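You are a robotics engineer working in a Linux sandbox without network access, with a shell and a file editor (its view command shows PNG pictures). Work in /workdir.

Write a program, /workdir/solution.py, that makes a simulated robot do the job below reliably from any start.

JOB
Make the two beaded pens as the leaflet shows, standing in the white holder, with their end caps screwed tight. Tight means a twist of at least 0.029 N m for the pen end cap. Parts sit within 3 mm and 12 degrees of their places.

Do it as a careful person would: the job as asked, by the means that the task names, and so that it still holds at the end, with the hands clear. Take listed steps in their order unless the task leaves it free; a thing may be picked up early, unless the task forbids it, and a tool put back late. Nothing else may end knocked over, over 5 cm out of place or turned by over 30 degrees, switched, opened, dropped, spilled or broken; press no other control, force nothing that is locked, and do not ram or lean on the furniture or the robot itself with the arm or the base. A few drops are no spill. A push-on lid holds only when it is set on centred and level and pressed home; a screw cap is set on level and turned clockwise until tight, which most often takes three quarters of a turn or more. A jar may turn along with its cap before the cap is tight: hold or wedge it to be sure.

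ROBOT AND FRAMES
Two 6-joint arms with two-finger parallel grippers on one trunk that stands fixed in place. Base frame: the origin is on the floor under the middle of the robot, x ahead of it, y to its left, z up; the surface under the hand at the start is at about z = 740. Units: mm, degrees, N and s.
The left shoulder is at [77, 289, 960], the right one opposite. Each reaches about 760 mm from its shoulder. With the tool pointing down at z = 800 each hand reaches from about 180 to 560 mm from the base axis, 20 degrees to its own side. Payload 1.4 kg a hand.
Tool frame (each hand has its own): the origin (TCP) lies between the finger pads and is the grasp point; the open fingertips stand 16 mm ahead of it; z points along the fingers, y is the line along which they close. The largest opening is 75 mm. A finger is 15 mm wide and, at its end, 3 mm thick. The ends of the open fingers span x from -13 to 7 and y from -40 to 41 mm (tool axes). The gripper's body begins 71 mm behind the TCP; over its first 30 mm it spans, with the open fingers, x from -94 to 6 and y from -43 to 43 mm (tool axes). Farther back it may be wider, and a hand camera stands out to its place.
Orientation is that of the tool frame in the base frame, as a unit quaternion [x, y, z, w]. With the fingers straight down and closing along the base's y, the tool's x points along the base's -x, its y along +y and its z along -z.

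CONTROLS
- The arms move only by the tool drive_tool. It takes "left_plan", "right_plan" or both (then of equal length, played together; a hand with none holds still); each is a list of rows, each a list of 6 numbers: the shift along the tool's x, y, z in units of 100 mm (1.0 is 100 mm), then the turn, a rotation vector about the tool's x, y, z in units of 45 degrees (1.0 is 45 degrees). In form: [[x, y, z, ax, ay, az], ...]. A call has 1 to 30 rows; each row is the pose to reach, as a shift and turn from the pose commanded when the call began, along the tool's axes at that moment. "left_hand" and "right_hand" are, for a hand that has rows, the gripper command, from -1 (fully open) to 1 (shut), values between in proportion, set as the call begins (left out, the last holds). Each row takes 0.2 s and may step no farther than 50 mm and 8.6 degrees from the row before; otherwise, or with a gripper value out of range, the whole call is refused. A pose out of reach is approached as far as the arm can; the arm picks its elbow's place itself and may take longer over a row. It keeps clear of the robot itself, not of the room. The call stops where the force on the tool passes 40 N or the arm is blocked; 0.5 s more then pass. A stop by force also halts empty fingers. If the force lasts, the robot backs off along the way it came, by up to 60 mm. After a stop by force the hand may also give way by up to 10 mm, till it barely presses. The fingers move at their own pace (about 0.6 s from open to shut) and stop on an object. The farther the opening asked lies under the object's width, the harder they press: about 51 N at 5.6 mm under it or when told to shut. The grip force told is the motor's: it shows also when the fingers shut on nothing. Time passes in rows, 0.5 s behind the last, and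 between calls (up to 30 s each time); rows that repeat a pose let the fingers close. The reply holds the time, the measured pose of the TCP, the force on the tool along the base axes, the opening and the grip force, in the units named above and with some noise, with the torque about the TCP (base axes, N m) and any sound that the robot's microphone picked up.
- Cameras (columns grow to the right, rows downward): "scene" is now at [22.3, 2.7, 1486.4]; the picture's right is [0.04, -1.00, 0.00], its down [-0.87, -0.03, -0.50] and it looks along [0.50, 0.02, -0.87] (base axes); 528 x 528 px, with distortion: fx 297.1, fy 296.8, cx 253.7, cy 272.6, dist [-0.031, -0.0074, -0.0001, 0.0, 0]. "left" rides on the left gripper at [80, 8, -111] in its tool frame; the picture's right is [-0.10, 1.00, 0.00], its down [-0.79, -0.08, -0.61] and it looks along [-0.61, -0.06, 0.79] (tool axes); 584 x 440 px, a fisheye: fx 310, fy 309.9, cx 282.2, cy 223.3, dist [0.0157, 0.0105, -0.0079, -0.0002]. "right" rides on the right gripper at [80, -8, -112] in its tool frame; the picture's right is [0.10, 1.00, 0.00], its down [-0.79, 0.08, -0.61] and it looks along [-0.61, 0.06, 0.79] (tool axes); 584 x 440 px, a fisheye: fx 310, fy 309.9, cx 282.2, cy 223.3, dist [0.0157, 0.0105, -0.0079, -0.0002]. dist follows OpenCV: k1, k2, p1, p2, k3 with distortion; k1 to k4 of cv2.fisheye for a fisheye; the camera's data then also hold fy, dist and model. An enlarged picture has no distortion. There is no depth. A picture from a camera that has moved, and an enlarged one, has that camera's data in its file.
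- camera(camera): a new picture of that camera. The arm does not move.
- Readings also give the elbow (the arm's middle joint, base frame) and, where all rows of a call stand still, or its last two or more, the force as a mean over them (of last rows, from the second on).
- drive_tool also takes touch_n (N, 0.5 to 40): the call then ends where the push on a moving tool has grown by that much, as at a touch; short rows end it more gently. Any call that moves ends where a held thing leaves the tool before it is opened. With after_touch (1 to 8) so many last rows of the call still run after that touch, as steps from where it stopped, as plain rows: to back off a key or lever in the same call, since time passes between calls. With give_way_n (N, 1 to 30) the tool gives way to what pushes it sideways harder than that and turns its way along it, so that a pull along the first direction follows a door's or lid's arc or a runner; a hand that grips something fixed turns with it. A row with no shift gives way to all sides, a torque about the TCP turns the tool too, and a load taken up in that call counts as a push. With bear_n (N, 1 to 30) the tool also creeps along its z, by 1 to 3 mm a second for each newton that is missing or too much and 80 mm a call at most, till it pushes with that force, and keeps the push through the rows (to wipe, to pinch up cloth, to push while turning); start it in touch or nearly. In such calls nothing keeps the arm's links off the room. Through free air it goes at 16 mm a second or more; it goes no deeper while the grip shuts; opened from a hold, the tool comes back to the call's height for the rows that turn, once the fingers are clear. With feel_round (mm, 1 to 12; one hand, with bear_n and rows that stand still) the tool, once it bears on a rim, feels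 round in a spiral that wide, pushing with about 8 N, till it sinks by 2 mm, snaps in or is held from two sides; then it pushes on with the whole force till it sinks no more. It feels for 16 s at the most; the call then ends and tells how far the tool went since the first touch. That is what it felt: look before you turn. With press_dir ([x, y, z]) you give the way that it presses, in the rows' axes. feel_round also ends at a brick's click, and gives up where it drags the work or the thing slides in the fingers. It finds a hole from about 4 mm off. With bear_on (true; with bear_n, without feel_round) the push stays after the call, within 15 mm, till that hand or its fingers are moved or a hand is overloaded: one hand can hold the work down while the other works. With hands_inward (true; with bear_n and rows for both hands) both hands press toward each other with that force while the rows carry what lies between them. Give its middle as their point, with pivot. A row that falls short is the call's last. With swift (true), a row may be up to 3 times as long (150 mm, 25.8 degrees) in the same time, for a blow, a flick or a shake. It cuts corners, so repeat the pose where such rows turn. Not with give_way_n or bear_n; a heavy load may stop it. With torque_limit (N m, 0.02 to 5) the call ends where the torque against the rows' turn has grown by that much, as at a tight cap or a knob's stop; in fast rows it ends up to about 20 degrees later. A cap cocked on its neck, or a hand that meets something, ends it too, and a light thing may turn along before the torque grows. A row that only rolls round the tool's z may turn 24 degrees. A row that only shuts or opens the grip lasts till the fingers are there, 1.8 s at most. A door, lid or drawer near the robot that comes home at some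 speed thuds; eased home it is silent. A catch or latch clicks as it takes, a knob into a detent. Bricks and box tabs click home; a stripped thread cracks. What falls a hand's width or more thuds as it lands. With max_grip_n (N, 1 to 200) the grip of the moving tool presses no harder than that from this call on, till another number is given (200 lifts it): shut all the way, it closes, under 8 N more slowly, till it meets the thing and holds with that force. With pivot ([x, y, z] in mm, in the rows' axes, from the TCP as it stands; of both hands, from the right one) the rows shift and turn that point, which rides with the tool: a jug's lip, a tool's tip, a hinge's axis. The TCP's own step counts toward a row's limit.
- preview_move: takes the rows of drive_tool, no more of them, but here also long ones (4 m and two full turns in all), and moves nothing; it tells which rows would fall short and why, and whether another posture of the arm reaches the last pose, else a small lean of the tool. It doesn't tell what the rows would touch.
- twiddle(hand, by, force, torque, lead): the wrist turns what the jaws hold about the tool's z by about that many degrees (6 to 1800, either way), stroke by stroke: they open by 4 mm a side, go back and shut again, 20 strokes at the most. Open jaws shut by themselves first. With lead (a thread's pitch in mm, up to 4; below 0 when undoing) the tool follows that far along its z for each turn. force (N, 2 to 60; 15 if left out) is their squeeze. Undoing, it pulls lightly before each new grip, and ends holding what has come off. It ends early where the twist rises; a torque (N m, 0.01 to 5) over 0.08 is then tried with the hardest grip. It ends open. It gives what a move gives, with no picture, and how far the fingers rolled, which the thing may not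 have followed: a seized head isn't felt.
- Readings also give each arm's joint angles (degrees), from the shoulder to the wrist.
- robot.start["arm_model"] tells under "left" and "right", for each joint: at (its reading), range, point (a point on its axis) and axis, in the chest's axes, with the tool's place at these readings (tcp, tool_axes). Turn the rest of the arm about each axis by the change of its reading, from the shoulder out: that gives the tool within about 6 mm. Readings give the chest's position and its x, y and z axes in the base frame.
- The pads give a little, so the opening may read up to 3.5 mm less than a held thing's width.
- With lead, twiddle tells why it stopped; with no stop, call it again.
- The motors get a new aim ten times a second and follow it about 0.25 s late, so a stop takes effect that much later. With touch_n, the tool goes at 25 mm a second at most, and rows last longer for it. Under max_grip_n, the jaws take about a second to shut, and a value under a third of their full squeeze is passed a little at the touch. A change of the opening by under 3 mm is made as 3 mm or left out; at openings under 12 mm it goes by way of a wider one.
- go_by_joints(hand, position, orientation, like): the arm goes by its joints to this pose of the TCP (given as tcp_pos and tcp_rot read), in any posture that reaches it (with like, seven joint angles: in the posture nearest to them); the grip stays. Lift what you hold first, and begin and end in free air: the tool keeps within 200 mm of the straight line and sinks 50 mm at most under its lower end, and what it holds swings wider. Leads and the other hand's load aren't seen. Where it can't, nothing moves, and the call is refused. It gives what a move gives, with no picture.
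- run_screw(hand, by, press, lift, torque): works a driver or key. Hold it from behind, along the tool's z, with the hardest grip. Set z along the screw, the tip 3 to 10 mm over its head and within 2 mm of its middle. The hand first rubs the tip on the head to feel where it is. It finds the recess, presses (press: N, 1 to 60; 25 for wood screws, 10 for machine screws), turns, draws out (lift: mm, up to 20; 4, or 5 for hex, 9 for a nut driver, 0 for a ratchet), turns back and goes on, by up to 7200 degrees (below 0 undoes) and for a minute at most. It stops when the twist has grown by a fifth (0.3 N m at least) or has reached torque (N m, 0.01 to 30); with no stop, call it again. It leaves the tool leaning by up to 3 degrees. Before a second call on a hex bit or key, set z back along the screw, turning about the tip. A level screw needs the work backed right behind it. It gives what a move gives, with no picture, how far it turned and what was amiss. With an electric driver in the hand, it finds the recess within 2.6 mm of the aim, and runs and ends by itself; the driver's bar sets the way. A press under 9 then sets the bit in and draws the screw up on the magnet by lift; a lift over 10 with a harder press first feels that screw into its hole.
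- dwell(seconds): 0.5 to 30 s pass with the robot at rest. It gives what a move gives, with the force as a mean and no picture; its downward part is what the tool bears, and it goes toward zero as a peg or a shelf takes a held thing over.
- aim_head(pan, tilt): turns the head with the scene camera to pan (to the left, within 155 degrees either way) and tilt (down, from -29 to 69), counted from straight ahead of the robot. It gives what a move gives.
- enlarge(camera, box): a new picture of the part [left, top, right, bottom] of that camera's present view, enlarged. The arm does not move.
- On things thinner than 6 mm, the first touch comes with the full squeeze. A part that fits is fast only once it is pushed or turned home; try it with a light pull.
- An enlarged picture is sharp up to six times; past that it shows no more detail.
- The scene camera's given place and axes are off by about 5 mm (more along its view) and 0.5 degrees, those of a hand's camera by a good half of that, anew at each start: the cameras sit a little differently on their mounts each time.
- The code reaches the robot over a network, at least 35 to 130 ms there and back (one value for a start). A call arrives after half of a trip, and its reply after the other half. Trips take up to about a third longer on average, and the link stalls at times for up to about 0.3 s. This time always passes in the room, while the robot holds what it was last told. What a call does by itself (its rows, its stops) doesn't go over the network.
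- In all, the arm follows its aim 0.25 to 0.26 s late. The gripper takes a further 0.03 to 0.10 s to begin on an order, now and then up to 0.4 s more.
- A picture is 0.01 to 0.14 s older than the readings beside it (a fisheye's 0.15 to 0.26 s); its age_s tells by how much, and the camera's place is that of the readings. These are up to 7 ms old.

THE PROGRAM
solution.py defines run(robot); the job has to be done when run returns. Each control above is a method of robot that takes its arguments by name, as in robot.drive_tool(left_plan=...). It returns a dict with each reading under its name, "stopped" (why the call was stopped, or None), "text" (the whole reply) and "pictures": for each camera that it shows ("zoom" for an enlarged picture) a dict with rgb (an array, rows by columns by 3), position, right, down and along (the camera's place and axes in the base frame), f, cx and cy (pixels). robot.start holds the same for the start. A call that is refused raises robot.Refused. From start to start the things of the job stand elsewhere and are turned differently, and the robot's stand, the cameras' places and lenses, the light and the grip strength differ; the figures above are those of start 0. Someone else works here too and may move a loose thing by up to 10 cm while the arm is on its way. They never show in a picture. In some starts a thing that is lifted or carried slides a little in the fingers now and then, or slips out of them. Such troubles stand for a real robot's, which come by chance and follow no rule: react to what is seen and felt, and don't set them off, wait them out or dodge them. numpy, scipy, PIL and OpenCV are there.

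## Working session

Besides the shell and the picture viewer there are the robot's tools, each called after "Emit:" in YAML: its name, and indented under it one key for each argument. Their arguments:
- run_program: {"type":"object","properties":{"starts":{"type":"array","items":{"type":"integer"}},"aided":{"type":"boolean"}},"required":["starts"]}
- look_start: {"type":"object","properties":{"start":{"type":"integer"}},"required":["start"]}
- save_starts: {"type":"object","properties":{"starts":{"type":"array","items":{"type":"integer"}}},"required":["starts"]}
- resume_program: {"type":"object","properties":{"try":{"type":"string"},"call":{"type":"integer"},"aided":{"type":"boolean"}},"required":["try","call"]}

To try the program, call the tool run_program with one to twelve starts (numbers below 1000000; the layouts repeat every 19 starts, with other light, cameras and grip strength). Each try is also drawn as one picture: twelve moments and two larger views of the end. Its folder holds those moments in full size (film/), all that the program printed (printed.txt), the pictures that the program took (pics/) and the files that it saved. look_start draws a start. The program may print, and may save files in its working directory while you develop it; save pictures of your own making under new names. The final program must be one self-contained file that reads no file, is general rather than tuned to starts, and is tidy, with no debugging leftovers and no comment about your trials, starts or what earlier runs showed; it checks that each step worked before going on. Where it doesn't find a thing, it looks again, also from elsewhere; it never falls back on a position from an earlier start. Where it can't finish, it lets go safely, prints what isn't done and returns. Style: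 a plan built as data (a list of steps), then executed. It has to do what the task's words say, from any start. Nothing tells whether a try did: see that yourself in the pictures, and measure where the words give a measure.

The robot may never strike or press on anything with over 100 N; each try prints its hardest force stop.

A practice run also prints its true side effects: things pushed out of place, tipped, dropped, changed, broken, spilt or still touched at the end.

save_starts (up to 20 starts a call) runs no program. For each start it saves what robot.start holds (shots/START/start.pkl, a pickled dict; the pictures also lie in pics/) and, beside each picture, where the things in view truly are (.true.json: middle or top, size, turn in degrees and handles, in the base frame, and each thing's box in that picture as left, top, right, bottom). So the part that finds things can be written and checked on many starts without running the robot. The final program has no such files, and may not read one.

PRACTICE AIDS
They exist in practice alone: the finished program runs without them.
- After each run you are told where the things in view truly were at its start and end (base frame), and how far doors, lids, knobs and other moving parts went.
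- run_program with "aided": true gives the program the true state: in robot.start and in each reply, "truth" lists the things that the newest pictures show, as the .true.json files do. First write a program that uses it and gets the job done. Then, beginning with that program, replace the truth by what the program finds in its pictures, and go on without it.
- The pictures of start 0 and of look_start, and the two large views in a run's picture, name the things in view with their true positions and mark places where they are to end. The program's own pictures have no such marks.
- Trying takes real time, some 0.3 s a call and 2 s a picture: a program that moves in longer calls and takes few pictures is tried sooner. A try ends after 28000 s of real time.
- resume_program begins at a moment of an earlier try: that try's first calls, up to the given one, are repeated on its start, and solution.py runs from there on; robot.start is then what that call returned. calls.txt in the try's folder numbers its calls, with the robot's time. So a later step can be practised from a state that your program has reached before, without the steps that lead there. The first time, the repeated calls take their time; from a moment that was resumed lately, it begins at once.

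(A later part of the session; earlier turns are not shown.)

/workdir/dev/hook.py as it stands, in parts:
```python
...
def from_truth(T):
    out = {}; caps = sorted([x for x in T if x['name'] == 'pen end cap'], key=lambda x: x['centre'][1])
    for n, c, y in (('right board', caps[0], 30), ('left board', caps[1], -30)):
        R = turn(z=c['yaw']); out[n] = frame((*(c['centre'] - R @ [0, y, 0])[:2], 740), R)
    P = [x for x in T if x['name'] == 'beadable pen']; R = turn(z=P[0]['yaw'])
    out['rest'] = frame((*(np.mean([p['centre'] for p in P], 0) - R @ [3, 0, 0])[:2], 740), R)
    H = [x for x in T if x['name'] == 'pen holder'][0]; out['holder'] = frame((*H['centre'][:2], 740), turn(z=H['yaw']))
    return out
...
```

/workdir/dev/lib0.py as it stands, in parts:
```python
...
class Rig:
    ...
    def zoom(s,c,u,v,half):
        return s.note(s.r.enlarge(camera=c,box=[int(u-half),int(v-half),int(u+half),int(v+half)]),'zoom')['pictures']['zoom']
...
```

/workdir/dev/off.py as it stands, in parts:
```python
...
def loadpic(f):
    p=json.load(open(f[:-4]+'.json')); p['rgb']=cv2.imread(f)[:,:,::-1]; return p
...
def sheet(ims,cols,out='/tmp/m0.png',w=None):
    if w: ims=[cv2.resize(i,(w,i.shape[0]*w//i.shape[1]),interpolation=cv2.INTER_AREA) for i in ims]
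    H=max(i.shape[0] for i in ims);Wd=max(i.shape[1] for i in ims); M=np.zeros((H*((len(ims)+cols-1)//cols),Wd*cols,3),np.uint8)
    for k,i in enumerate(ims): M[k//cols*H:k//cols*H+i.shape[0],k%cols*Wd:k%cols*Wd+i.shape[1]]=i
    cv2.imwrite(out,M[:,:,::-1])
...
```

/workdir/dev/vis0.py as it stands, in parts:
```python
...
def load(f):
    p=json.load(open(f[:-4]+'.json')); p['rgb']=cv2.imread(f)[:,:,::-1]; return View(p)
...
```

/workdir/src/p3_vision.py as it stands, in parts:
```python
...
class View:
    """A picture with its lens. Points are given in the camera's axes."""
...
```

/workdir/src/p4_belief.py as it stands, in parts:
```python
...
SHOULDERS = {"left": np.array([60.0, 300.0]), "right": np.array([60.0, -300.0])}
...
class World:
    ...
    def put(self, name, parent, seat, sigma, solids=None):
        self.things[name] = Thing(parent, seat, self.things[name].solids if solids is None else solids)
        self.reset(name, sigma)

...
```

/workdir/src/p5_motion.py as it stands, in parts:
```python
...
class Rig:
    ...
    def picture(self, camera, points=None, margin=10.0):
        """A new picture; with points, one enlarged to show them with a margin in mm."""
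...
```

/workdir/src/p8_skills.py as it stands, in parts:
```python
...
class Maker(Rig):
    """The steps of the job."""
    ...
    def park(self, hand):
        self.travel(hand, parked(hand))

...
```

```bash
cd /workdir; for f in build hook x1 x2 fake ov off; do echo "#### $f"; cat dev/$f.py; done; ls shots/2 shots/2/pics; cat shots/2/pics/000_scene.true.json | head -c 2500
```

```text
#### build
"build.py [experiment [checkpoint.pkl]] -> solution.py"
import sys,glob,base64
s=''.join(open(f).read() for f in sorted(glob.glob('/workdir/src/p*.py')))
if len(sys.argv)>1:
    s=s.replace('\ndef run(robot):','\ndef real_run(robot):')+open('/workdir/dev/hook.py').read()
    if len(sys.argv)>2: s+='import base64\nCK=base64.b64decode(%r)\nSTATE["n"]=%d\n'%(base64.b64encode(open(sys.argv[2],'rb').read()),int(sys.argv[2].split("_")[-1][:-4]))
    s+=open(f'/workdir/dev/{sys.argv[1]}.py').read()
compile(s,'solution.py','exec'); open('/workdir/solution.py','w').write(s)
#### hook


# ================================================================ DEV ONLY
import pickle, time, traceback
np.set_printoptions(precision=2, suppress=True, linewidth=200)
LOGF = open('log.txt', 'w'); REC = []; LAST = []; STATE = dict(n=0, t=0)
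def say(*a): print('%3d %6.1f' % (STATE['n'], STATE['t']), *a, file=LOGF, flush=True)
class Recorder:
    def __init__(s, robot): s.r = robot; s.start = robot.start; s.Refused = robot.Refused; s.keep('start', {}, robot.start)
    def keep(s, name, kw, r):
        q = {k: v for k, v in r.items() if k != 'pictures'}
        q['pictures'] = {c: {a: b for a, b in p.items() if a != 'rgb'} for c, p in (r.get('pictures') or {}).items()}
        REC.append((name, kw, q)); STATE['t'] = r.get('time_s', STATE['t'])
    def __getattr__(s, name):
        def call(**kw):
            r = getattr(s.r, name)(**kw); STATE['n'] += 1; s.keep(name, kw, r); return r
        return call
_reg = register
def register(*a):
    r = _reg(*a); LAST[:] = r; return r
def overlay(W, v, names):
    im = (v.rgb * 255).astype(np.uint8).copy(); cam = v.camera + ' camera'; every = [*W.things, *SHOULDERS]
    for n in [m for m in every if any(k == m or (k in FURNITURE and k in W.lineage(m)) for k in names)]:
        pose = inverse(W.pose(cam)) @ W.pose(n); o = Outline(v, pose, W.solids(n), W.bodies([m for m in every if m != n], cam))
        for q in v.pixels(carry(pose, o.points)):
            cv2.circle(im, tuple(int(round(a * 16)) for a in q), 12, (255, 0, 0) if 'pink' not in n and 'orange' not in n else (0, 255, 0), -1, cv2.LINE_AA, 4)
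    return im
_fit = World.fit
def fit(W, v, name, *a, **k):
    ok = _fit(W, v, name, *a, **k); say('   fit', v.camera, name, 'OK' if ok else 'FAIL', '%.2f' % LAST[2], LAST[0])
    v.names = getattr(v, 'names', []) + [name]
    if STATE.get('draw', True): cv2.imwrite('ov_%03d.jpg' % STATE['n'], overlay(W, v, v.names)[:, :, ::-1], [cv2.IMWRITE_JPEG_QUALITY, 88])
    return ok
World.fit = fit
_play = Rig.play
def play(s, hand, poses, **k):
    ok = _play(s, hand, poses, **k); r = s.reply; e = untwist(inverse(poses[-1]) @ s.world.read_pose[hand])
    say('play', hand, len(poses), {a: round(b, 2) if isinstance(b, float) else b for a, b in k.items()} or '', 'at', s.world.point(hand).round(1), 'err', s.world.read_pose[hand][:3, 3] - poses[-1][:3, 3], '%.1f' % np.linalg.norm(e[3:]),
        'F', r[hand + '_wrist_force'], 'w', r[hand + '_gripper_width'], r[hand + '_grip_force'], r['stopped'] or '', ' | '.join(l for l in r['text'].split('\n') if l and not any(l.startswith(x) for x in ('left_', 'right_', 'left j', 'right j', 'time_s', 'chest', 'head', 'truth')))[:260])
    return ok
Rig.play = play
def _traced(name):
    f = getattr(Maker, name)
    def g(s, *a, **k):
        say('==', name, *[x for x in a if isinstance(x, str)]); r = f(s, *a, **k); return r
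    setattr(Maker, name, g)
for _n in list(vars(Maker)):
    if callable(getattr(Maker, _n)) and _n not in ('close_in', 'look', 'hole', 'upright', 'threaded', '__init__'): _traced(_n)
def from_truth(T):
    out = {}; caps = sorted([x for x in T if x['name'] == 'pen end cap'], key=lambda x: x['centre'][1])
    for n, c, y in (('right board', caps[0], 30), ('left board', caps[1], -30)):
        R = turn(z=c['yaw']); out[n] = frame((*(c['centre'] - R @ [0, y, 0])[:2], 740), R)
    P = [x for x in T if x['name'] == 'beadable pen']; R = turn(z=P[0]['yaw'])
    out['rest'] = frame((*(np.mean([p['centre'] for p in P], 0) - R @ [3, 0, 0])[:2], 740), R)
    H = [x for x in T if x['name'] == 'pen holder'][0]; out['holder'] = frame((*H['centre'][:2], 740), turn(z=H['yaw']))
    return out
def checkpoint(m, tag):
    pickle.dump({k: v for k, v in vars(m).items() if k not in ('robot', 'reply', 'lenses')} | {'lenses': {h: {a: b for a, b in vars(v).items() if a not in ('rgb', 'hsv', 'maps')} for h, v in m.lenses.items()}} | {'world': {k: v for k, v in vars(m.world).items() if k != 'things'}, 'things': {n: (t.parent, t.seat) for n, t in m.world.things.items()}}, open('ck_%03d.pkl' % STATE['n'], 'wb')); say('CHECKPOINT', tag)
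def restore(robot, data):
    m = Maker.__new__(Maker); d = pickle.loads(data); W = World.__new__(World); vars(W).update(d.pop('world'))
    S = dict({n: p.solids for n, p in PARTS.items()}, **{'left board': BOARD, 'right board': BOARD, 'rest': REST, 'holder': HOLDER, 'pink pen': pen('pink'), 'teal pen': pen('teal')})
    W.things = {n: Thing(p, s, S.get(n, [])) for n, (p, s) in d.pop('things').items()}
    for h, v in list(d['lenses'].items()): d['lenses'][h] = View.__new__(View); vars(d['lenses'][h]).update(v)
    vars(m).update(d); m.world, m.robot, m.reply = W, robot, robot.start; return m
def run(robot):
    try: main(Recorder(robot))
    except Exception: say(traceback.format_exc()); print(traceback.format_exc()[-600:])
    pickle.dump(REC, open('rec.pkl', 'wb'))
def tell(tag):
    T=[r for r in REC if r[2].get('truth')][-1][2]['truth']
    say('TRUTH',tag,*['%s %s yaw %s tilt %s z %s |'%(t['name'][-6:],t['centre'][:2],t['yaw'],t['tilt'],t['foot_top_z'][0]) for t in T if t['name'] in('pen end cap','beadable pen','pen holder') and (t['centre'][2]>800 or t['name']=='pen holder')])
def resync(m):
    m.world.take_readings(m.robot.start if 'left_tcp_pos' in m.robot.start else m.robot.dwell(seconds=0.5))
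    if not hasattr(m,'aim'): m.aim=dict(m.world.read_pose)
#### x1
def main(robot):
    m=Maker(robot); m.holes={}; W=m.world
    for n,p in from_truth(robot.start['truth']).items(): W.furnish(n,p)
    for h in SHOULDERS: m.park(h)
    for h in ('right','left'):
        m.survey(h,h+' board'); m.survey(h,'holder')
        if h=='right': m.park(h)
    m.survey('left','rest')
    m.take_pen('pink pen')
    m.stand_pen('pink pen'); checkpoint(m,'stood')
    for h,n in (('left','white round'),('right','beige faceted'),('left','yellow flower'),('right','pink round')):
        m.take_part(h,n,'pink pen'); m.thread(h,n,'pink pen'); checkpoint(m,n)
#### x2
def main(robot):
    m=restore(robot,CK); W=m.world; resync(m); pn,cap='pink pen','left cap'
    holder,turner,tilt,first,last=m.plan
    def torque(tag,n=5,s=1):
        R=[robot.dwell(seconds=s) for _ in range(n)]
        say('TORQUE',tag,np.array([100*(np.mean([r[h+'_wrist_torque'] for r in R],0)+np.cross(W.point(h)-W.point(h,GRASP),np.mean([r[h+'_mean force'] for r in R],0))/1000)[2] for h in (turner,holder)]),[l for r in R for l in r['text'].split('\n') if 'sound' in l or 'crack' in l])
    def swing(y0,y1,dz,step=6,**k):
        c=W.point(cap,(7.5+dz)*UP); ys=np.linspace(y0,y1,int(abs(y1-y0)/step)+2)[1:]
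        m.play(turner,[W.reading_for(turner,tool_at(c,stance(y,tilt))) for y in list(ys)+[y1]*2],**k)
    for k in range(7):
        m.grip(turner,0,200)
        ys=np.linspace(first,last,3)
        for a,b in zip(ys,ys[1:]):
            swing(a,b,5,3); torque('at %.1f'%heading(W.pose(turner)[:3,2]),10,.5); m.look(turner,[],[W.point(cap,z*UP) for z in (-25,10)]); tell('turned')
        m.grip(turner,STROKE_OPENING); W.loosen(pn,(0,0,0,.7,.7,0))
        swing(heading(W.pose(turner)[:3,2]),first,4); m.look(turner,[cap],[W.point(cap,z*UP) for z in (-25,10)]); tell('back %d'%k)
        m.creep(turner,lambda:W.point(cap,7.5*UP)-W.point(turner,GRASP),stance(first,tilt),(1.5,1,1.5),tries=4); checkpoint(m,'stroke')
#### fake
"kinematic dry run of solution.py (dev build): fake.py layouts..."
import sys,os,pickle,json,time
os.makedirs('/tmp/fake',exist_ok=True); os.chdir('/tmp/fake')
exec(compile(open('/workdir/solution.py').read(),'solution.py','exec'),globals())
class Fake:
    class Refused(Exception): pass
    def __init__(s,st):
        s.start=pickle.load(open(f'/workdir/shots/{st}/start.pkl','rb')); s.start['truth']=json.load(open(f'/workdir/shots/{st}/pics/000_scene.true.json'))['things']
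        s.r={k:v for k,v in s.start.items() if k not in('pictures','truth','arm_model')}; s.r['text']=''; s.worst=99; s.calls=0
    def drive_tool(s,**k):
        r=s.r=dict(s.r); s.calls+=1
        for h in SHOULDERS:
            if h+'_plan' in k:
                p0=frame(r[h+'_tcp_pos'],Rotation.from_quat(r[h+'_tcp_rot']).as_matrix()); rows=np.array(k[h+'_plan'])*np.repeat([100,45],3)
                d=np.diff(np.r_[np.zeros((1,6)),rows],axis=0); assert np.linalg.norm(d[:,:3],axis=1).max()<50 and len(rows)<=30
                a=np.linalg.norm(d[:,3:],axis=1).max()
                if a>8.6: s.big=max(getattr(s,'big',0),a)
                for row in rows: p=p0@twist(row); s.worst=min(s.worst,joint_margin(h,p))
                r[h+'_tcp_pos']=p[:3,3]; r[h+'_tcp_rot']=Rotation.from_matrix(p[:3,:3]).as_quat(); r[h+'_joint angles']=np.insert(joint_angles(h,p),2,0); r['time_s']+=.2*len(rows)+.6
                if h+'_hand' in k: r[h+'_gripper_width']=(1-k[h+'_hand'])*37.5 or s.width(h)
        return r
    def width(s,h):
        W=STATE['m'].world; n=min((n for n in W.things if n in PARTS or 'pen' in n),key=lambda n:np.linalg.norm(W.point(n,(PARTS[n].hold if n in PARTS else 110)*UP)-W.point(h,GRASP)))
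        return PARTS[n].width-.5 if n in PARTS else 1.5 if W.point(h)[2]<790 else 11.5
Maker.look=lambda s,c,names,*a,**k:(STATE.__setitem__('pics',STATE.get('pics',0)+1),[True]*len(names))[1]
_in=Maker.__init__
def init(s,r): _in(s,r); STATE['m']=s
Maker.__init__=init
if os.path.exists('/workdir/dev/fake_extra.py'): exec(open('/workdir/dev/fake_extra.py').read())
_ch=cheapest
def cheapest(o,f,what=None):
    r=_ch(o,f,what)
    if what: COST.append((what,r[0])); say('   cheapest',what,'%.1f'%r[0])
    return r
for st in map(int,sys.argv[1:] or range(19)):
    COST=[]; LOGF=open(f'log{st}.txt','w'); STATE.update(n=0,t=0,pics=0); f=Fake(st); t=time.time(); run(f)
    print(st,'margin %.0f'%f.worst,'calls',f.calls,'pics',STATE['pics'],'sim %.0f'%f.r['time_s'],'cpu %.0f'%(time.time()-t),getattr(f,'big',''),[(w,round(c)) for w,c in COST if c>20])
#### ov
"ov.py RUN[_start] a-b,c cols width -> /tmp/m0.png from overlays"
import sys,glob
sys.path.insert(0,'/workdir/dev')
from mont import mont
r,_,st=sys.argv[1].partition('_')
run=glob.glob('/workdir/runs/%03d_start%s'%(int(r),st or '*'))[0]; fs=[]
for a in sys.argv[2].split(','):
    lo,hi=(a.split('-')+[a])[:2]
    for n in range(int(lo),int(hi)+1): fs+=glob.glob(run+'/ov_%03d.jpg'%n) or sorted(glob.glob(run+'/pics/%03d_*.png'%n))
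mont(fs,int(sys.argv[3]) if len(sys.argv)>3 else 4,w=int(sys.argv[4]) if len(sys.argv)>4 else 440)
#### off
import sys,json,glob,pickle,time
import numpy as np, cv2
np.set_printoptions(precision=2, suppress=True, linewidth=200)
for f in sorted(glob.glob('/workdir/src/p[1-5]*.py')): exec(compile(open(f).read(),f,'exec'),globals())
def loadpic(f):
    p=json.load(open(f[:-4]+'.json')); p['rgb']=cv2.imread(f)[:,:,::-1]; return p
def truth(st):
    T=json.load(open(f'/workdir/shots/{st%19}/pics/000_scene.true.json'))['things']; out={}
    caps=sorted([x for x in T if x['name']=='pen end cap'],key=lambda x:x['centre'][1])
    for n,c,y in (('right board',caps[0],30),('left board',caps[1],-30)):
        R=turn(z=c['yaw']); out[n]=frame((*(c['centre']-R@[0,y,0])[:2],740),R)
    P=[x for x in T if x['name']=='beadable pen']; R=turn(z=P[0]['yaw'])
    out['rest']=frame((*(np.mean([p['centre'] for p in P],0)-R@[3.5,0,0])[:2],740),R)
    H=[x for x in T if x['name']=='pen holder'][0]; out['holder']=frame((*H['centre'][:2],740),turn(z=H['yaw']))
    return out
def overlay(W,v,names,scale=1,solids=None):
    im=cv2.resize((v.rgb*255).astype(np.uint8),None,fx=scale,fy=scale,interpolation=cv2.INTER_CUBIC); cam=v.camera+' camera'
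    for n in names:
        pose=inverse(W.pose(cam))@W.pose(n); o=Outline(v,pose,W.solids(n),W.bodies([m for m in [*W.things,*SHOULDERS] if m!=n],cam))
        for q in v.pixels(carry(pose,o.points)): cv2.circle(im,tuple(int(round(a*16)) for a in (q+.5)*scale-.5),16,(255,0,0) if 'pink' not in n and 'orange' not in n else (0,255,0),-1,cv2.LINE_AA,4)
    return im
def sheet(ims,cols,out='/tmp/m0.png',w=None):
    if w: ims=[cv2.resize(i,(w,i.shape[0]*w//i.shape[1]),interpolation=cv2.INTER_AREA) for i in ims]
    H=max(i.shape[0] for i in ims);Wd=max(i.shape[1] for i in ims); M=np.zeros((H*((len(ims)+cols-1)//cols),Wd*cols,3),np.uint8)
    for k,i in enumerate(ims): M[k//cols*H:k//cols*H+i.shape[0],k%cols*Wd:k%cols*Wd+i.shape[1]]=i
    cv2.imwrite(out,M[:,:,::-1])
_reg=register
def register(*a):
    r=_reg(*a); LAST[:]=r; return r
LAST=[]
def replay(run,st):
    "yield (W,view) over a lib0 log"
    S=pickle.load(open(f'/workdir/shots/{st%19}/start.pkl','rb')); L=pickle.load(open(run+'/log.pkl','rb'))
    S['pictures']={c:loadpic(f'{run}/pics/000_{c}.png') for c in S['pictures']}
    W=World(S)
    for n,p in truth(st).items(): W.furnish(n,p); W.reset(n,(.5,.5,.02,.02,.02,.3))
    F=iter(sorted(glob.glob(run+'/pics/*.png'))[3:]); cam=None
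    for l in L:
        if 'left_tcp_pos' in l: W.take_readings(l)
        for c in l['pics']:
            cam=c if c!='zoom' else cam; f=next(F); v=View(cam,loadpic(f)); v.file=f.split('/')[-1]
            if cam!='scene': W.take_pose(cam,v.read_pose@inverse(W.things[cam+' camera'].seat))
            yield W,v
shots/2:
pics
start.pkl

shots/2/pics:
000_left.json
000_left.png
000_left.true.json
000_right.json
000_right.png
000_right.true.json
000_scene.json
000_scene.png
000_scene.true.json
{"time_s": 0.0, "things": [{"name": "pen holder", "centre": [488.0, 78.0, 760.0], "size": [150.0, 70.0, 40.0], "yaw": 78.0, "tilt": 0, "foot_top_z": [740.0, 780.0], "box": [226, 227, 282, 268]}, {"name": "beadable pen", "centre": [344.0, 128.0, 764.0], "size": [12.0, 12.0, 152.0], "yaw": -83.0, "tilt": 90, "foot_top_z": [758.0, 770.0], "box": [201, 286, 257, 291]}, {"name": "round bead", "centre": [537.0, 310.0, 769.0], "size": [15.0, 15.0, 14.0], "yaw": -69.0, "tilt": 0, "foot_top_z": [762.0, 776.0]}, {"name": "faceted bead", "centre": [376.0, -201.0, 769.0], "size": [16.0, 16.0, 14.0], "yaw": -120.0, "tilt": 0, "foot_top_z": [762.0, 776.0], "box": [347, 290, 354, 295]}, {"name": "flower bead", "centre": [500.0, 238.0, 774.0], "size": [22.0, 8.0, 24.0], "yaw": -69.0, "tilt": 0, "foot_top_z": [762.0, 786.0], "box": [198, 232, 206, 239]}, {"name": "round bead", "centre": [483.0, -136.0, 769.0], "size": [15.0, 15.0, 14.0], "yaw": -120.0, "tilt": 0, "foot_top_z": [762.0, 776.0]}, {"name": "beadable pen", "centre": [387.0, 133.0, 764.0], "size": [12.0, 12.0, 152.0], "yaw": -83.0, "tilt": 90, "foot_top_z": [758.0, 770.0], "box": [203, 272, 257, 276]}, {"name": "round bead", "centre": [428.0, -231.0, 769.0], "size": [15.0, 15.0, 14.0], "yaw": -120.0, "tilt": 0, "foot_top_z": [762.0, 776.0]},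 {"name": "star bead", "centre": [431.0, -106.0, 774.0], "size": [23.0, 8.0, 24.0], "yaw": -120.0, "tilt": 0, "foot_top_z": [762.0, 786.0], "box": [312, 267, 320, 274]}, {"name": "faceted bead", "centre": [557.0, 258.0, 769.0], "size": [16.0, 16.0, 14.0], "yaw": -69.0, "tilt": 0, "foot_top_z": [762.0, 776.0]}, {"name": "round bead", "centre": [462.0, 340.0, 769.0], "size": [15.0, 15.0, 14.0], "yaw": -69.0, "tilt": 0, "foot_top_z": [762.0, 776.0]}, {"name": "pen end cap", "centre": [481.0, 289.0, 769.0], "size": [12.0, 12.0, 14.0], "yaw": -69.0, "tilt": 0, "foot_top_z": [762.0, 775.0]}, {"name": "pen end cap", "centre": [455.0, -183.0, 769.0], "size": [12.0, 12.0, 14.0], "yaw": -120.0, "tilt": 0, "foot_top_z": [762.0, 775.0]}, {"name": "short divider", "centre": [390.0, -620.0, 764.0], "size": [175.0, 4.0, 24.0], "yaw": -90.0, "tilt": 0, "foot_top_z": [752.0, 776.0], "box": [468, 301, 527, 313]}, {"name": "long divider", "centre": [430.0, -620.0, 764.0], "size": [199.0, 4.0, 24.0], "yaw": -90.0, "tilt": 0, "foot_top_z": [752.0, 776.0], "box": [461, 287, 529, 301]}, {"name": "short divider", "centre": [470.0, -620.0, 764.0], "size": [175.0, 4.0, 24.0], "yaw": -90.0, "tilt": 0, 
```

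```bash
cd /workdir; cat > dev/x3.py <<'E'
def main(robot):
    m=Maker(robot); W=m.world
    for h in SHOULDERS: m.park(h)
    robot.aim_head(pan=0,tilt=58)
    v=View('scene',robot.camera(camera='scene')['pictures']['scene']); m.lenses['scene']=v
    W.put('scene camera',None,v.read_pose,(4,4,7,.45,.45,.45))
    m.picture('scene',[(x,y,750) for x in (250,700) for y in (-420,480)],0)
    m.picture('scene',[(x,y,750) for x in (250,700) for y in (-60,480)],0)
    m.picture('scene',[(x,y,750) for x in (250,700) for y in (-420,120)],0)
    for n,p in from_truth(robot.start['truth']).items():
        m.picture('scene',[p[:3,3]+[5,-4,15]],120)
E
python3 dev/build.py x3; python3 - <<'E'
import json,glob
f=sorted(glob.glob('/workdir/runs/009*/pics/*zoom.json'))[0]; print(json.load(open(f)))
import cv2; print(cv2.imread(f[:-5]+'.png').shape)
E
python3 - <<'E'
import json
for st in range(19):
    T=json.load(open(f'/workdir/shots/{st}/pics/000_scene.true.json'))['things']
    print(st,sum(t['name']=='pen end cap' for t in T),sum(t['name']=='beadable pen' for t in T),[(t['name'],t['centre'],t['yaw']) for t in T if 'leaflet' in t['name']], sorted({t['name'] for t in T if abs(t['centre'][1])<520 and t['centre'][0]<800 and 'bead' not in t['name'] and 'pen' not in t['name'] and 'leaflet' not in t['name']}))
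E
```

```text
{'position': [344.8, 99.4, 916.0], 'right': [0.9902, -0.1128, 0.0821], 'down': [-0.1313, -0.9526, 0.2745], 'along': [0.0472, -0.2826, -0.9581], 'f': 710.0, 'cx': 271.0, 'cy': 392.5, 'age_s': 0.179}
(584, 584, 3)
0 2 2 [] ['pin board']
1 2 2 [] ['pin board']
2 2 2 [] []
3 2 2 [] ['pin board']
4 2 2 [] ['pin board']
5 2 2 [] ['pin board']
6 2 2 [('capsule leaflet', [404.0, -361.0, 873.0], 45.0)] ['pin board']
7 2 2 [] ['pin board']
8 2 2 [] ['pin board']
9 2 2 [] ['pin board']
10 2 2 [] ['pin board']
11 2 2 [] ['pin board']
12 2 2 [] ['pin board']
13 2 2 [] ['pin board']
14 2 2 [] ['pin board']
15 2 2 [] []
16 2 2 [] ['pin board']
17 2 2 [] ['pin board']
18 2 2 [] []
```

Emit:
run_program:
  starts: [0,1,2,3,4,5,6,7,8,9]
  aided: true

```text
start 0: the program ran to its end; ended at 8 s after 11 calls; force stops 0; side effects: none; picture: runs/018_start0/film.png
truly, at the start (base frame, mm): pen holder middle [479.0, 38.0, 760.0], turned 88.0 degrees; beadable pen middle [352.0, 37.0, 764.0], turned -94.0 degrees; faceted bead middle [363.0, -255.0, 769.0], turned -79.0 degrees; flower bead middle [464.0, 204.0, 774.0], turned -68.0 degrees; round bead middle [401.0, -136.0, 769.0], turned -79.0 degrees; beadable pen middle [395.0, 34.0, 764.0], turned -94.0 degrees; round bead middle [422.0, -244.0, 769.0], turned -79.0 degrees; star bead middle [342.0, -147.0, 774.0], turned -79.0 degrees; faceted bead middle [520.0, 226.0, 769.0], turned -68.0 degrees; round bead middle [423.0, 305.0, 769.0], turned -68.0 degrees; pen end cap middle [443.0, 254.0, 769.0], turned -68.0 degrees; pen end cap middle [412.0, -190.0, 769.0], turned -79.0 degrees; pen rest middle [374.0, 39.0, 752.0], turned -94.0 degrees; heart bead middle [353.0, -201.0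, 774.0], turned -79.0 degrees; pin board middle [471.0, 265.0, 754.0], turned -68.0 degrees; pin board middle [382.0, -196.0, 754.0], turned -79.0 degrees
truly, at the end (base frame, mm): pen holder middle [479.0, 38.0, 760.0], turned 88.0 degrees; beadable pen middle [352.0, 37.0, 764.0], turned -94.0 degrees; faceted bead middle [363.0, -255.0, 769.0], turned -79.0 degrees; flower bead middle [464.0, 204.0, 774.0], turned -68.0 degrees; round bead middle [401.0, -136.0, 769.0], turned -79.0 degrees; beadable pen middle [395.0, 34.0, 764.0], turned -94.0 degrees; round bead middle [422.0, -244.0, 769.0], turned -79.0 degrees; star bead middle [342.0, -147.0, 774.0], turned -79.0 degrees; faceted bead middle [520.0, 226.0, 769.0], turned -68.0 degrees; round bead middle [423.0, 305.0, 769.0], turned -68.0 degrees; pen end cap middle [443.0, 254.0, 769.0], turned -68.0 degrees; pen end cap middle [412.0, -190.0, 769.0], turned -79.0 degrees; heart bead middle [353.0, -201.0, 774.0], turned -79.0 degrees; cube bead middle [478.0, 328.0, 768.0], turned -68.0 degrees; pin board middle [382.0, -196.0, 754.0], turned -79.0 degrees; pin board middle [471.0, 265.0, 754.0], turned -68.0 degrees

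start 1: the program ran to its end; ended at 8 s after 11 calls; force stops 0; side effects: none; picture: runs/018_start1/film.png
truly, at the start (base frame, mm): pen holder middle [485.0, 76.0, 760.0], turned -110.0 degrees; beadable pen middle [335.0, 71.0, 764.0], turned -96.0 degrees; round bead middle [470.0, 308.0, 769.0], turned -87.0 degrees; faceted bead middle [372.0, -216.0, 769.0], turned -69.0 degrees; flower bead middle [413.0, 251.0, 774.0], turned -87.0 degrees; round bead middle [389.0, -92.0, 769.0], turned -69.0 degrees; beadable pen middle [379.0, 67.0, 764.0], turned -96.0 degrees; round bead middle [428.0, -194.0, 769.0], turned -69.0 degrees; star bead middle [333.0, -113.0, 774.0], turned -69.0 degrees; faceted bead middle [473.0, 253.0, 769.0], turned -87.0 degrees; round bead middle [407.0, 360.0, 769.0], turned -87.0 degrees; pen end cap middle [410.0, 305.0, 769.0], turned -87.0 degrees; pen end cap middle [408.0, -143.0, 769.0], turned -69.0 degrees; heart bead middle [352.0, -164.0, 774.0], turned -69.0 degrees; pin board middle [380.0, -154.0, 754.0], turned -69.0 degrees; pen rest middle [357.0, 72.0, 752.0], turned -96.0 degrees
truly, at the end (base frame, mm): pen holder middle [485.0, 76.0, 760.0], turned -110.0 degrees; beadable pen middle [335.0, 71.0, 764.0], turned -96.0 degrees; faceted bead middle [372.0, -216.0, 769.0], turned -69.0 degrees; flower bead middle [413.0, 251.0, 774.0], turned -87.0 degrees; round bead middle [389.0, -92.0, 769.0], turned -69.0 degrees; beadable pen middle [379.0, 67.0, 764.0], turned -96.0 degrees; round bead middle [428.0, -194.0, 769.0], turned -69.0 degrees; star bead middle [333.0, -113.0, 774.0], turned -69.0 degrees; faceted bead middle [473.0, 253.0, 769.0], turned -87.0 degrees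; pen end cap middle [410.0, 305.0, 769.0], turned -87.0 degrees; pen end cap middle [408.0, -143.0, 769.0], turned -69.0 degrees; heart bead middle [352.0, -164.0, 774.0], turned -69.0 degrees; pin board middle [440.0, 307.0, 754.0], turned -87.0 degrees; pin board middle [380.0, -154.0, 754.0], turned -69.0 degrees; capsule leaflet middle [691.0, -220.0, 873.0], turned 90.0 degrees; pen rest middle [357.0, 72.0, 752.0], turned -96.0 degrees

start 2: the program ran to its end; ended at 8 s after 11 calls; force stops 0; side effects: none; picture: runs/018_start2/film.png
truly, at the start (base frame, mm): pen holder middle [488.0, 78.0, 760.0], turned 78.0 degrees; beadable pen middle [344.0, 128.0, 764.0], turned -83.0 degrees; round bead middle [537.0, 310.0, 769.0], turned -69.0 degrees; faceted bead middle [376.0, -201.0, 769.0], turned -120.0 degrees; flower bead middle [500.0, 238.0, 774.0], turned -69.0 degrees; round bead middle [483.0, -136.0, 769.0], turned -120.0 degrees; beadable pen middle [387.0, 133.0, 764.0], turned -83.0 degrees; round bead middle [428.0, -231.0, 769.0], turned -120.0 degrees; star bead middle [431.0, -106.0, 774.0], turned -120.0 degrees; faceted bead middle [557.0, 258.0, 769.0], turned -69.0 degrees; round bead middle [462.0, 340.0, 769.0], turned -69.0 degrees; pen end cap middle [481.0, 289.0, 769.0], turned -69.0 degrees; pen end cap middle [455.0, -183.0, 769.0], turned -120.0 degrees; short divider middle [390.0, -620.0, 764.0], turned -90.0 degrees; long divider middle [430.0, -620.0, 764.0], turned -90.0 degrees; short divider middle [470.0, -620.0, 764.0], turned -90.0 degrees
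truly, at the end (base frame, mm): pen holder middle [488.0, 78.0, 760.0], turned 78.0 degrees; beadable pen middle [344.0, 128.0, 764.0], turned -83.0 degrees; faceted bead middle [376.0, -201.0, 769.0], turned -120.0 degrees; flower bead middle [500.0, 238.0, 774.0], turned -69.0 degrees; round bead middle [483.0, -136.0, 769.0], turned -120.0 degrees; beadable pen middle [387.0, 133.0, 764.0], turned -83.0 degrees; round bead middle [428.0, -231.0, 769.0], turned -120.0 degrees; star bead middle [431.0, -106.0, 774.0], turned -120.0 degrees; faceted bead middle [557.0, 258.0, 769.0], turned -69.0 degrees; pen end cap middle [481.0, 289.0, 769.0], turned -69.0 degrees; pen end cap middle [455.0, -183.0, 769.0], turned -120.0 degrees; heart bead middle [403.0, -153.0, 774.0], turned -120.0 degrees; pin board middle [509.0, 299.0, 754.0], turned -69.0 degrees; pin board middle [429.0, -168.0, 754.0], turned -120.0 degrees; pen rest middle [365.0, 134.0, 752.0], turned -83.0 degrees; short divider middle [390.0, -620.0, 764.0], turned -90.0 degrees

start 3: the program ran to its end; ended at 8 s after 11 calls; force stops 0; side effects: none; picture: runs/018_start3/film.png
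truly, at the start (base frame, mm): pen holder middle [518.0, 49.0, 760.0], turned -111.0 degrees; beadable pen middle [347.0, 62.0, 764.0], turned -99.0 degrees; round bead middle [438.0, 278.0, 769.0], turned -77.0 degrees; faceted bead middle [359.0, -258.0, 769.0], turned -80.0 degrees; flower bead middle [392.0, 212.0, 774.0], turned -77.0 degrees; round bead middle [398.0, -139.0, 769.0], turned -80.0 degrees; beadable pen middle [391.0, 55.0, 764.0], turned -99.0 degrees; round bead middle [418.0, -247.0, 769.0], turned -80.0 degrees; star bead middle [339.0, -150.0, 774.0], turned -80.0 degrees; faceted bead middle [450.0, 225.0, 769.0], turned -77.0 degrees; round bead middle [367.0, 318.0, 769.0], turned -77.0 degrees; pen end cap middle [379.0, 265.0, 769.0], turned -77.0 degrees; pen end cap middle [408.0, -193.0, 769.0], turned -80.0 degrees; heart bead middle [349.0, -204.0, 774.0], turned -80.0 degrees; pen rest middle [370.0, 62.0, 752.0], turned -99.0 degrees; pin board middle [378.0, -198.0, 754.0], turned -80.0 degrees
truly, at the end (base frame, mm): pen holder middle [518.0, 49.0, 760.0], turned -111.0 degrees; beadable pen middle [347.0, 62.0, 764.0], turned -99.0 degrees; round bead middle [438.0, 278.0, 769.0], turned -77.0 degrees; faceted bead middle [359.0, -258.0, 769.0], turned -80.0 degrees; flower bead middle [392.0, 212.0, 774.0], turned -77.0 degrees; round bead middle [398.0, -139.0, 769.0], turned -80.0 degrees; beadable pen middle [391.0, 55.0, 764.0], turned -99.0 degrees; round bead middle [418.0, -247.0, 769.0], turned -80.0 degrees; star bead middle [339.0, -150.0, 774.0], turned -80.0 degrees; round bead middle [367.0, 318.0, 769.0], turned -77.0 degrees; pen end cap middle [379.0, 265.0, 769.0], turned -77.0 degrees; pen end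 cap middle [408.0, -193.0, 769.0], turned -80.0 degrees; cube bead middle [425.0, 332.0, 768.0], turned -77.0 degrees; heart bead middle [349.0, -204.0, 774.0], turned -80.0 degrees; pin board middle [409.0, 271.0, 754.0], turned -77.0 degrees; pin board middle [378.0, -198.0, 754.0], turned -80.0 degrees

start 4: the program ran to its end; ended at 8 s after 11 calls; force stops 0; side effects: none; picture: runs/018_start4/film.png
truly, at the start (base frame, mm): pen holder middle [544.0, -31.0, 760.0], turned 109.0 degrees; beadable pen middle [362.0, -42.0, 764.0], turned -86.0 degrees; round bead middle [522.0, 186.0, 769.0], turned -95.0 degrees; faceted bead middle [534.0, -331.0, 769.0], turned -84.0 degrees; flower bead middle [458.0, 137.0, 774.0], turned -95.0 degrees; round bead middle [582.0, -215.0, 769.0], turned -84.0 degrees; beadable pen middle [406.0, -39.0, 764.0], turned -86.0 degrees; round bead middle [594.0, -325.0, 769.0], turned -84.0 degrees; star bead middle [522.0, -222.0, 774.0], turned -84.0 degrees; faceted bead middle [517.0, 131.0, 769.0], turned -95.0 degrees; round bead middle [467.0, 246.0, 769.0], turned -95.0 degrees; pen end cap middle [462.0, 191.0, 769.0], turned -95.0 degrees; pen end cap middle [588.0, -270.0, 769.0], turned -84.0 degrees; cube bead middle [526.0, 241.0, 768.0], turned -95.0 degrees; short divider middle [440.0, -720.0, 764.0], turned -90.0 degrees; pin board middle [492.0, 189.0, 754.0], turned -95.0 degrees
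truly, at the end (base frame, mm): pen holder middle [544.0, -31.0, 760.0], turned 109.0 degrees; beadable pen middle [362.0, -42.0, 764.0], turned -86.0 degrees; round bead middle [522.0, 186.0, 769.0], turned -95.0 degrees; faceted bead middle [534.0, -331.0, 769.0], turned -84.0 degrees; flower bead middle [458.0, 137.0, 774.0], turned -95.0 degrees; round bead middle [582.0, -215.0, 769.0], turned -84.0 degrees; beadable pen middle [406.0, -39.0, 764.0], turned -86.0 degrees; round bead middle [594.0, -325.0, 769.0], turned -84.0 degrees; star bead middle [522.0, -222.0, 774.0], turned -84.0 degrees; faceted bead middle [517.0, 131.0, 769.0], turned -95.0 degrees; pen end cap middle [462.0, 191.0, 769.0], turned -95.0 degrees; pen end cap middle [588.0, -270.0, 769.0], turned -84.0 degrees; heart bead middle [528.0, -277.0, 774.0], turned -84.0 degrees; cube bead middle [526.0, 241.0, 768.0], turned -95.0 degrees; pin board middle [492.0, 189.0, 754.0], turned -95.0 degrees; pin board middle [558.0, -273.0, 754.0], turned -84.0 degrees

start 5: the program ran to its end; ended at 8 s after 11 calls; force stops 0; side effects: none; picture: runs/018_start5/film.png
truly, at the start (base frame, mm): pen holder middle [509.0, 40.0, 760.0], turned 113.0 degrees; beadable pen middle [356.0, -1.0, 764.0], turned -101.0 degrees; round bead middle [534.0, 322.0, 769.0], turned -91.0 degrees; faceted bead middle [455.0, -262.0, 769.0], turned -89.0 degrees; flower bead middle [473.0, 268.0, 774.0], turned -91.0 degrees; round bead middle [512.0, -150.0, 769.0], turned -89.0 degrees; beadable pen middle [399.0, -9.0, 764.0], turned -101.0 degrees; round bead middle [515.0, -260.0, 769.0], turned -89.0 degrees; star bead middle [452.0, -152.0, 774.0], turned -89.0 degrees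; faceted bead middle [533.0, 267.0, 769.0], turned -91.0 degrees; round bead middle [475.0, 378.0, 769.0], turned -91.0 degrees; pen end cap middle [474.0, 323.0, 769.0], turned -91.0 degrees; pen end cap middle [513.0, -205.0, 769.0], turned -89.0 degrees; heart bead middle [453.0, -207.0, 774.0], turned -89.0 degrees; pen rest middle [378.0, -2.0, 752.0], turned -101.0 degrees; pin board middle [483.0, -206.0, 754.0], turned -89.0 degrees
truly, at the end (base frame, mm): pen holder middle [509.0, 40.0, 760.0], turned 113.0 degrees; beadable pen middle [356.0, -1.0, 764.0], turned -101.0 degrees; round bead middle [534.0, 322.0, 769.0], turned -91.0 degrees; faceted bead middle [455.0, -262.0, 769.0], turned -89.0 degrees; flower bead middle [473.0, 268.0, 774.0], turned -91.0 degrees; round bead middle [512.0, -150.0, 769.0], turned -89.0 degrees; beadable pen middle [399.0, -9.0, 764.0], turned -101.0 degrees; round bead middle [515.0, -260.0, 769.0], turned -89.0 degrees; star bead middle [452.0, -152.0, 774.0], turned -89.0 degrees; faceted bead middle [533.0, 267.0, 769.0], turned -91.0 degrees; round bead middle [475.0, 378.0, 769.0], turned -91.0 degrees; pen end cap middle [474.0, 323.0, 769.0], turned -91.0 degrees; pen end cap middle [513.0, -205.0, 769.0], turned -89.0 degrees; heart bead middle [453.0, -207.0, 774.0], turned -89.0 degrees; cube bead middle [535.0, 377.0, 768.0], turned -91.0 degrees; pin board middle [504.0, 322.0, 754.0], turned -91.0 degrees

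start 6: the program ran to its end; ended at 8 s after 11 calls; force stops 0; side effects: none; picture: runs/018_start6/film.png
truly, at the start (base frame, mm): pen holder middle [517.0, 18.0, 760.0], turned 133.0 degrees; beadable pen middle [322.0, 70.0, 764.0], turned -150.0 degrees; round bead middle [639.0, 161.0, 769.0], turned -144.0 degrees; faceted bead middle [317.0, -117.0, 769.0], turned -138.0 degrees; flower bead middle [560.0, 177.0, 774.0], turned -144.0 degrees; round bead middle [439.0, -89.0, 769.0], turned -138.0 degrees; beadable pen middle [344.0, 32.0, 764.0], turned -150.0 degrees; round bead middle [357.0, -162.0, 769.0], turned -138.0 degrees; star bead middle [399.0, -44.0, 774.0], turned -138.0 degrees; faceted bead middle [595.0, 128.0, 769.0], turned -144.0 degrees; pen end cap middle [604.0, 209.0, 769.0], turned -144.0 degrees; pen end cap middle [398.0, -126.0, 769.0], turned -138.0 degrees; heart bead middle [358.0, -81.0, 774.0], turned -138.0 degrees; pin board middle [378.0, -103.0, 754.0], turned -138.0 degrees; pen rest middle [336.0, 52.0, 752.0], turned -150.0 degrees; capsule leaflet middle [404.0, -361.0, 873.0], turned 45.0 degrees
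truly, at the end (base frame, mm): pen holder middle [517.0, 18.0, 760.0], turned 133.0 degrees; beadable pen middle [322.0, 70.0, 764.0], turned -150.0 degrees; round bead middle [639.0, 161.0, 769.0], turned -144.0 degrees; faceted bead middle [317.0, -117.0, 769.0], turned -138.0 degrees; flower bead middle [560.0, 177.0, 774.0], turned -144.0 degrees; round bead middle [439.0, -89.0, 769.0], turned -138.0 degrees; beadable pen middle [344.0, 32.0, 764.0], turned -150.0 degrees; round bead middle [357.0, -162.0, 769.0], turned -138.0 degrees; star bead middle [399.0, -44.0, 774.0], turned -138.0 degrees; faceted bead middle [595.0, 128.0, 769.0], turned -144.0 degrees; round bead middle [648.0, 242.0, 769.0], turned -144.0 degrees; pen end cap middle [604.0, 209.0, 769.0], turned -144.0 degrees; pen end cap middle [398.0, -126.0, 769.0], turned -138.0 degrees; capsule leaflet middle [404.0, -361.0, 873.0], turned 45.0 degrees; heart bead middle [358.0, -81.0, 774.0], turned -138.0 degrees; pin board middle [378.0, -103.0, 754.0], turned -138.0 degrees

start 7: the program ran to its end; ended at 8 s after 11 calls; force stops 0; side effects: none; picture: runs/018_start7/film.png
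truly, at the start (base frame, mm): pen holder middle [564.0, 39.0, 760.0], turned -75.0 degrees; beadable pen middle [384.0, 36.0, 764.0], turned -73.0 degrees; round bead middle [580.0, 326.0, 769.0], turned -68.0 degrees; faceted bead middle [450.0, -205.0, 769.0], turned -112.0 degrees; flower bead middle [544.0, 253.0, 774.0], turned -68.0 degrees; round bead middle [546.0, -125.0, 769.0], turned -112.0 degrees; beadable pen middle [426.0, 49.0, 764.0], turned -73.0 degrees; round bead middle [505.0, -227.0, 769.0], turned -112.0 degrees; star bead middle [490.0, -103.0, 774.0], turned -112.0 degrees; faceted bead middle [600.0, 275.0, 769.0], turned -68.0 degrees; round bead middle [504.0, 355.0, 769.0], turned -68.0 degrees; pen end cap middle [524.0, 304.0, 769.0], turned -68.0 degrees; pen end cap middle [526.0, -176.0, 769.0], turned -112.0 degrees; heart bead middle [470.0, -154.0, 774.0], turned -112.0 degrees; pin board middle [498.0, -165.0, 754.0], turned -112.0 degrees; pen rest middle [404.0, 45.0, 752.0], turned -73.0 degrees
truly, at the end (base frame, mm): pen holder middle [564.0, 39.0, 760.0], turned -75.0 degrees; beadable pen middle [384.0, 36.0, 764.0], turned -73.0 degrees; round bead middle [580.0, 326.0, 769.0], turned -68.0 degrees; faceted bead middle [450.0, -205.0, 769.0], turned -112.0 degrees; flower bead middle [544.0, 253.0, 774.0], turned -68.0 degrees; round bead middle [546.0, -125.0, 769.0], turned -112.0 degrees; beadable pen middle [426.0, 49.0, 764.0], turned -73.0 degrees; round bead middle [505.0, -227.0, 769.0], turned -112.0 degrees; star bead middle [490.0, -103.0, 774.0], turned -112.0 degrees; faceted bead middle [600.0, 275.0, 769.0], turned -68.0 degrees; round bead middle [504.0, 355.0, 769.0], turned -68.0 degrees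; pen end cap middle [524.0, 304.0, 769.0], turned -68.0 degrees; pen end cap middle [526.0, -176.0, 769.0], turned -112.0 degrees; cube bead middle [560.0, 377.0, 768.0], turned -68.0 degrees; pin board middle [552.0, 315.0, 754.0], turned -68.0 degrees; heart bead middle [470.0, -154.0, 774.0], turned -112.0 degrees

start 8: the program ran to its end; ended at 8 s after 11 calls; force stops 0; side effects: none; picture: runs/018_start8/film.png
truly, at the start (base frame, mm): pen holder middle [551.0, -87.0, 760.0], turned -8.0 degrees; beadable pen middle [385.0, 13.0, 764.0], turned -79.0 degrees; round bead middle [487.0, 233.0, 769.0], turned -100.0 degrees; faceted bead middle [459.0, -286.0, 769.0], turned -89.0 degrees; flower bead middle [419.0, 190.0, 774.0], turned -100.0 degrees; round bead middle [517.0, -175.0, 769.0], turned -89.0 degrees; beadable pen middle [428.0, 22.0, 764.0], turned -79.0 degrees; round bead middle [519.0, -285.0, 769.0], turned -89.0 degrees; star bead middle [457.0, -176.0, 774.0], turned -89.0 degrees; faceted bead middle [478.0, 179.0, 769.0], turned -100.0 degrees; round bead middle [437.0, 298.0, 769.0], turned -100.0 degrees; pen end cap middle [428.0, 243.0, 769.0], turned -100.0 degrees; pen end cap middle [518.0, -230.0, 769.0], turned -89.0 degrees; cube bead middle [496.0, 288.0, 768.0], turned -100.0 degrees; pin board middle [457.0, 238.0, 754.0], turned -100.0 degrees; short divider middle [440.0, -720.0, 764.0], turned -90.0 degrees
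truly, at the end (base frame, mm): pen holder middle [551.0, -87.0, 760.0], turned -8.0 degrees; beadable pen middle [385.0, 13.0, 764.0], turned -79.0 degrees; round bead middle [487.0, 233.0, 769.0], turned -100.0 degrees; faceted bead middle [459.0, -286.0, 769.0], turned -89.0 degrees; flower bead middle [419.0, 190.0, 774.0], turned -100.0 degrees; round bead middle [517.0, -175.0, 769.0], turned -89.0 degrees; beadable pen middle [428.0, 22.0, 764.0], turned -79.0 degrees; round bead middle [519.0, -285.0, 769.0], turned -89.0 degrees; star bead middle [457.0, -176.0, 774.0], turned -89.0 degrees; faceted bead middle [478.0, 179.0, 769.0], turned -100.0 degrees; pen end cap middle [428.0, 243.0, 769.0], turned -100.0 degrees; pen end cap middle [518.0, -230.0, 769.0], turned -89.0 degrees; heart bead middle [458.0, -231.0, 774.0], turned -89.0 degrees; cube bead middle [496.0, 288.0, 768.0], turned -100.0 degrees; pin board middle [457.0, 238.0, 754.0], turned -100.0 degrees; pin board middle [488.0, -231.0, 754.0], turned -89.0 degrees

start 9: the program ran to its end; ended at 8 s after 11 calls; force stops 0; side effects: none; picture: runs/018_start9/film.png
truly, at the start (base frame, mm): pen holder middle [505.0, 85.0, 760.0], turned -8.0 degrees; beadable pen middle [325.0, 37.0, 764.0], turned -77.0 degrees; round bead middle [442.0, 273.0, 769.0], turned -79.0 degrees; faceted bead middle [434.0, -245.0, 769.0], turned -106.0 degrees; flower bead middle [394.0, 208.0, 774.0], turned -79.0 degrees; round bead middle [521.0, -155.0, 769.0], turned -106.0 degrees; beadable pen middle [368.0, 47.0, 764.0], turned -77.0 degrees; round bead middle [492.0, -261.0, 769.0], turned -106.0 degrees; star bead middle [464.0, -139.0, 774.0], turned -106.0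 degrees; faceted bead middle [453.0, 219.0, 769.0], turned -79.0 degrees; round bead middle [373.0, 315.0, 769.0], turned -79.0 degrees; pen end cap middle [383.0, 261.0, 769.0], turned -79.0 degrees; pen end cap middle [507.0, -208.0, 769.0], turned -106.0 degrees; pen rest middle [346.0, 45.0, 752.0], turned -77.0 degrees; heart bead middle [449.0, -192.0, 774.0], turned -106.0 degrees; pin board middle [413.0, 267.0, 754.0], turned -79.0 degrees
truly, at the end (base frame, mm): pen holder middle [505.0, 85.0, 760.0], turned -8.0 degrees; beadable pen middle [325.0, 37.0, 764.0], turned -77.0 degrees; round bead middle [442.0, 273.0, 769.0], turned -79.0 degrees; faceted bead middle [434.0, -245.0, 769.0], turned -106.0 degrees; flower bead middle [394.0, 208.0, 774.0], turned -79.0 degrees; round bead middle [521.0, -155.0, 769.0], turned -106.0 degrees; beadable pen middle [368.0, 47.0, 764.0], turned -77.0 degrees; round bead middle [492.0, -261.0, 769.0], turned -106.0 degrees; star bead middle [464.0, -139.0, 774.0], turned -106.0 degrees; faceted bead middle [453.0, 219.0, 769.0], turned -79.0 degrees; round bead middle [373.0, 315.0, 769.0], turned -79.0 degrees; pen end cap middle [383.0, 261.0, 769.0], turned -79.0 degrees; pen end cap middle [507.0, -208.0, 769.0], turned -106.0 degrees; cube bead middle [432.0, 327.0, 768.0], turned -79.0 degrees; pin board middle [413.0, 267.0, 754.0], turned -79.0 degrees; heart bead middle [449.0, -192.0, 774.0], turned -106.0 degrees
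```

```bash
cd /workdir; ls runs/018_start0/pics | head -30; cat > /tmp/v.py <<'E'
exec(open('/workdir/dev/off.py').read())
ims=[]
for st in (0,3,4,6,8,9):
    F=sorted(glob.glob(f'/workdir/runs/018_start{st}/pics/*zoom.png')); ims.append(loadpic(F[0])['rgb'])
sheet(ims,3,w=528)
E
python3 /tmp/v.py
```

```text
000_left.json
000_left.png
000_right.json
000_right.png
000_scene.json
000_scene.png
005_scene.json
005_scene.png
006_zoom.json
006_zoom.png
007_zoom.json
007_zoom.png
008_zoom.json
008_zoom.png
009_zoom.json
009_zoom.png
010_zoom.json
010_zoom.png
011_zoom.json
011_zoom.png
012_zoom.json
012_zoom.png
```

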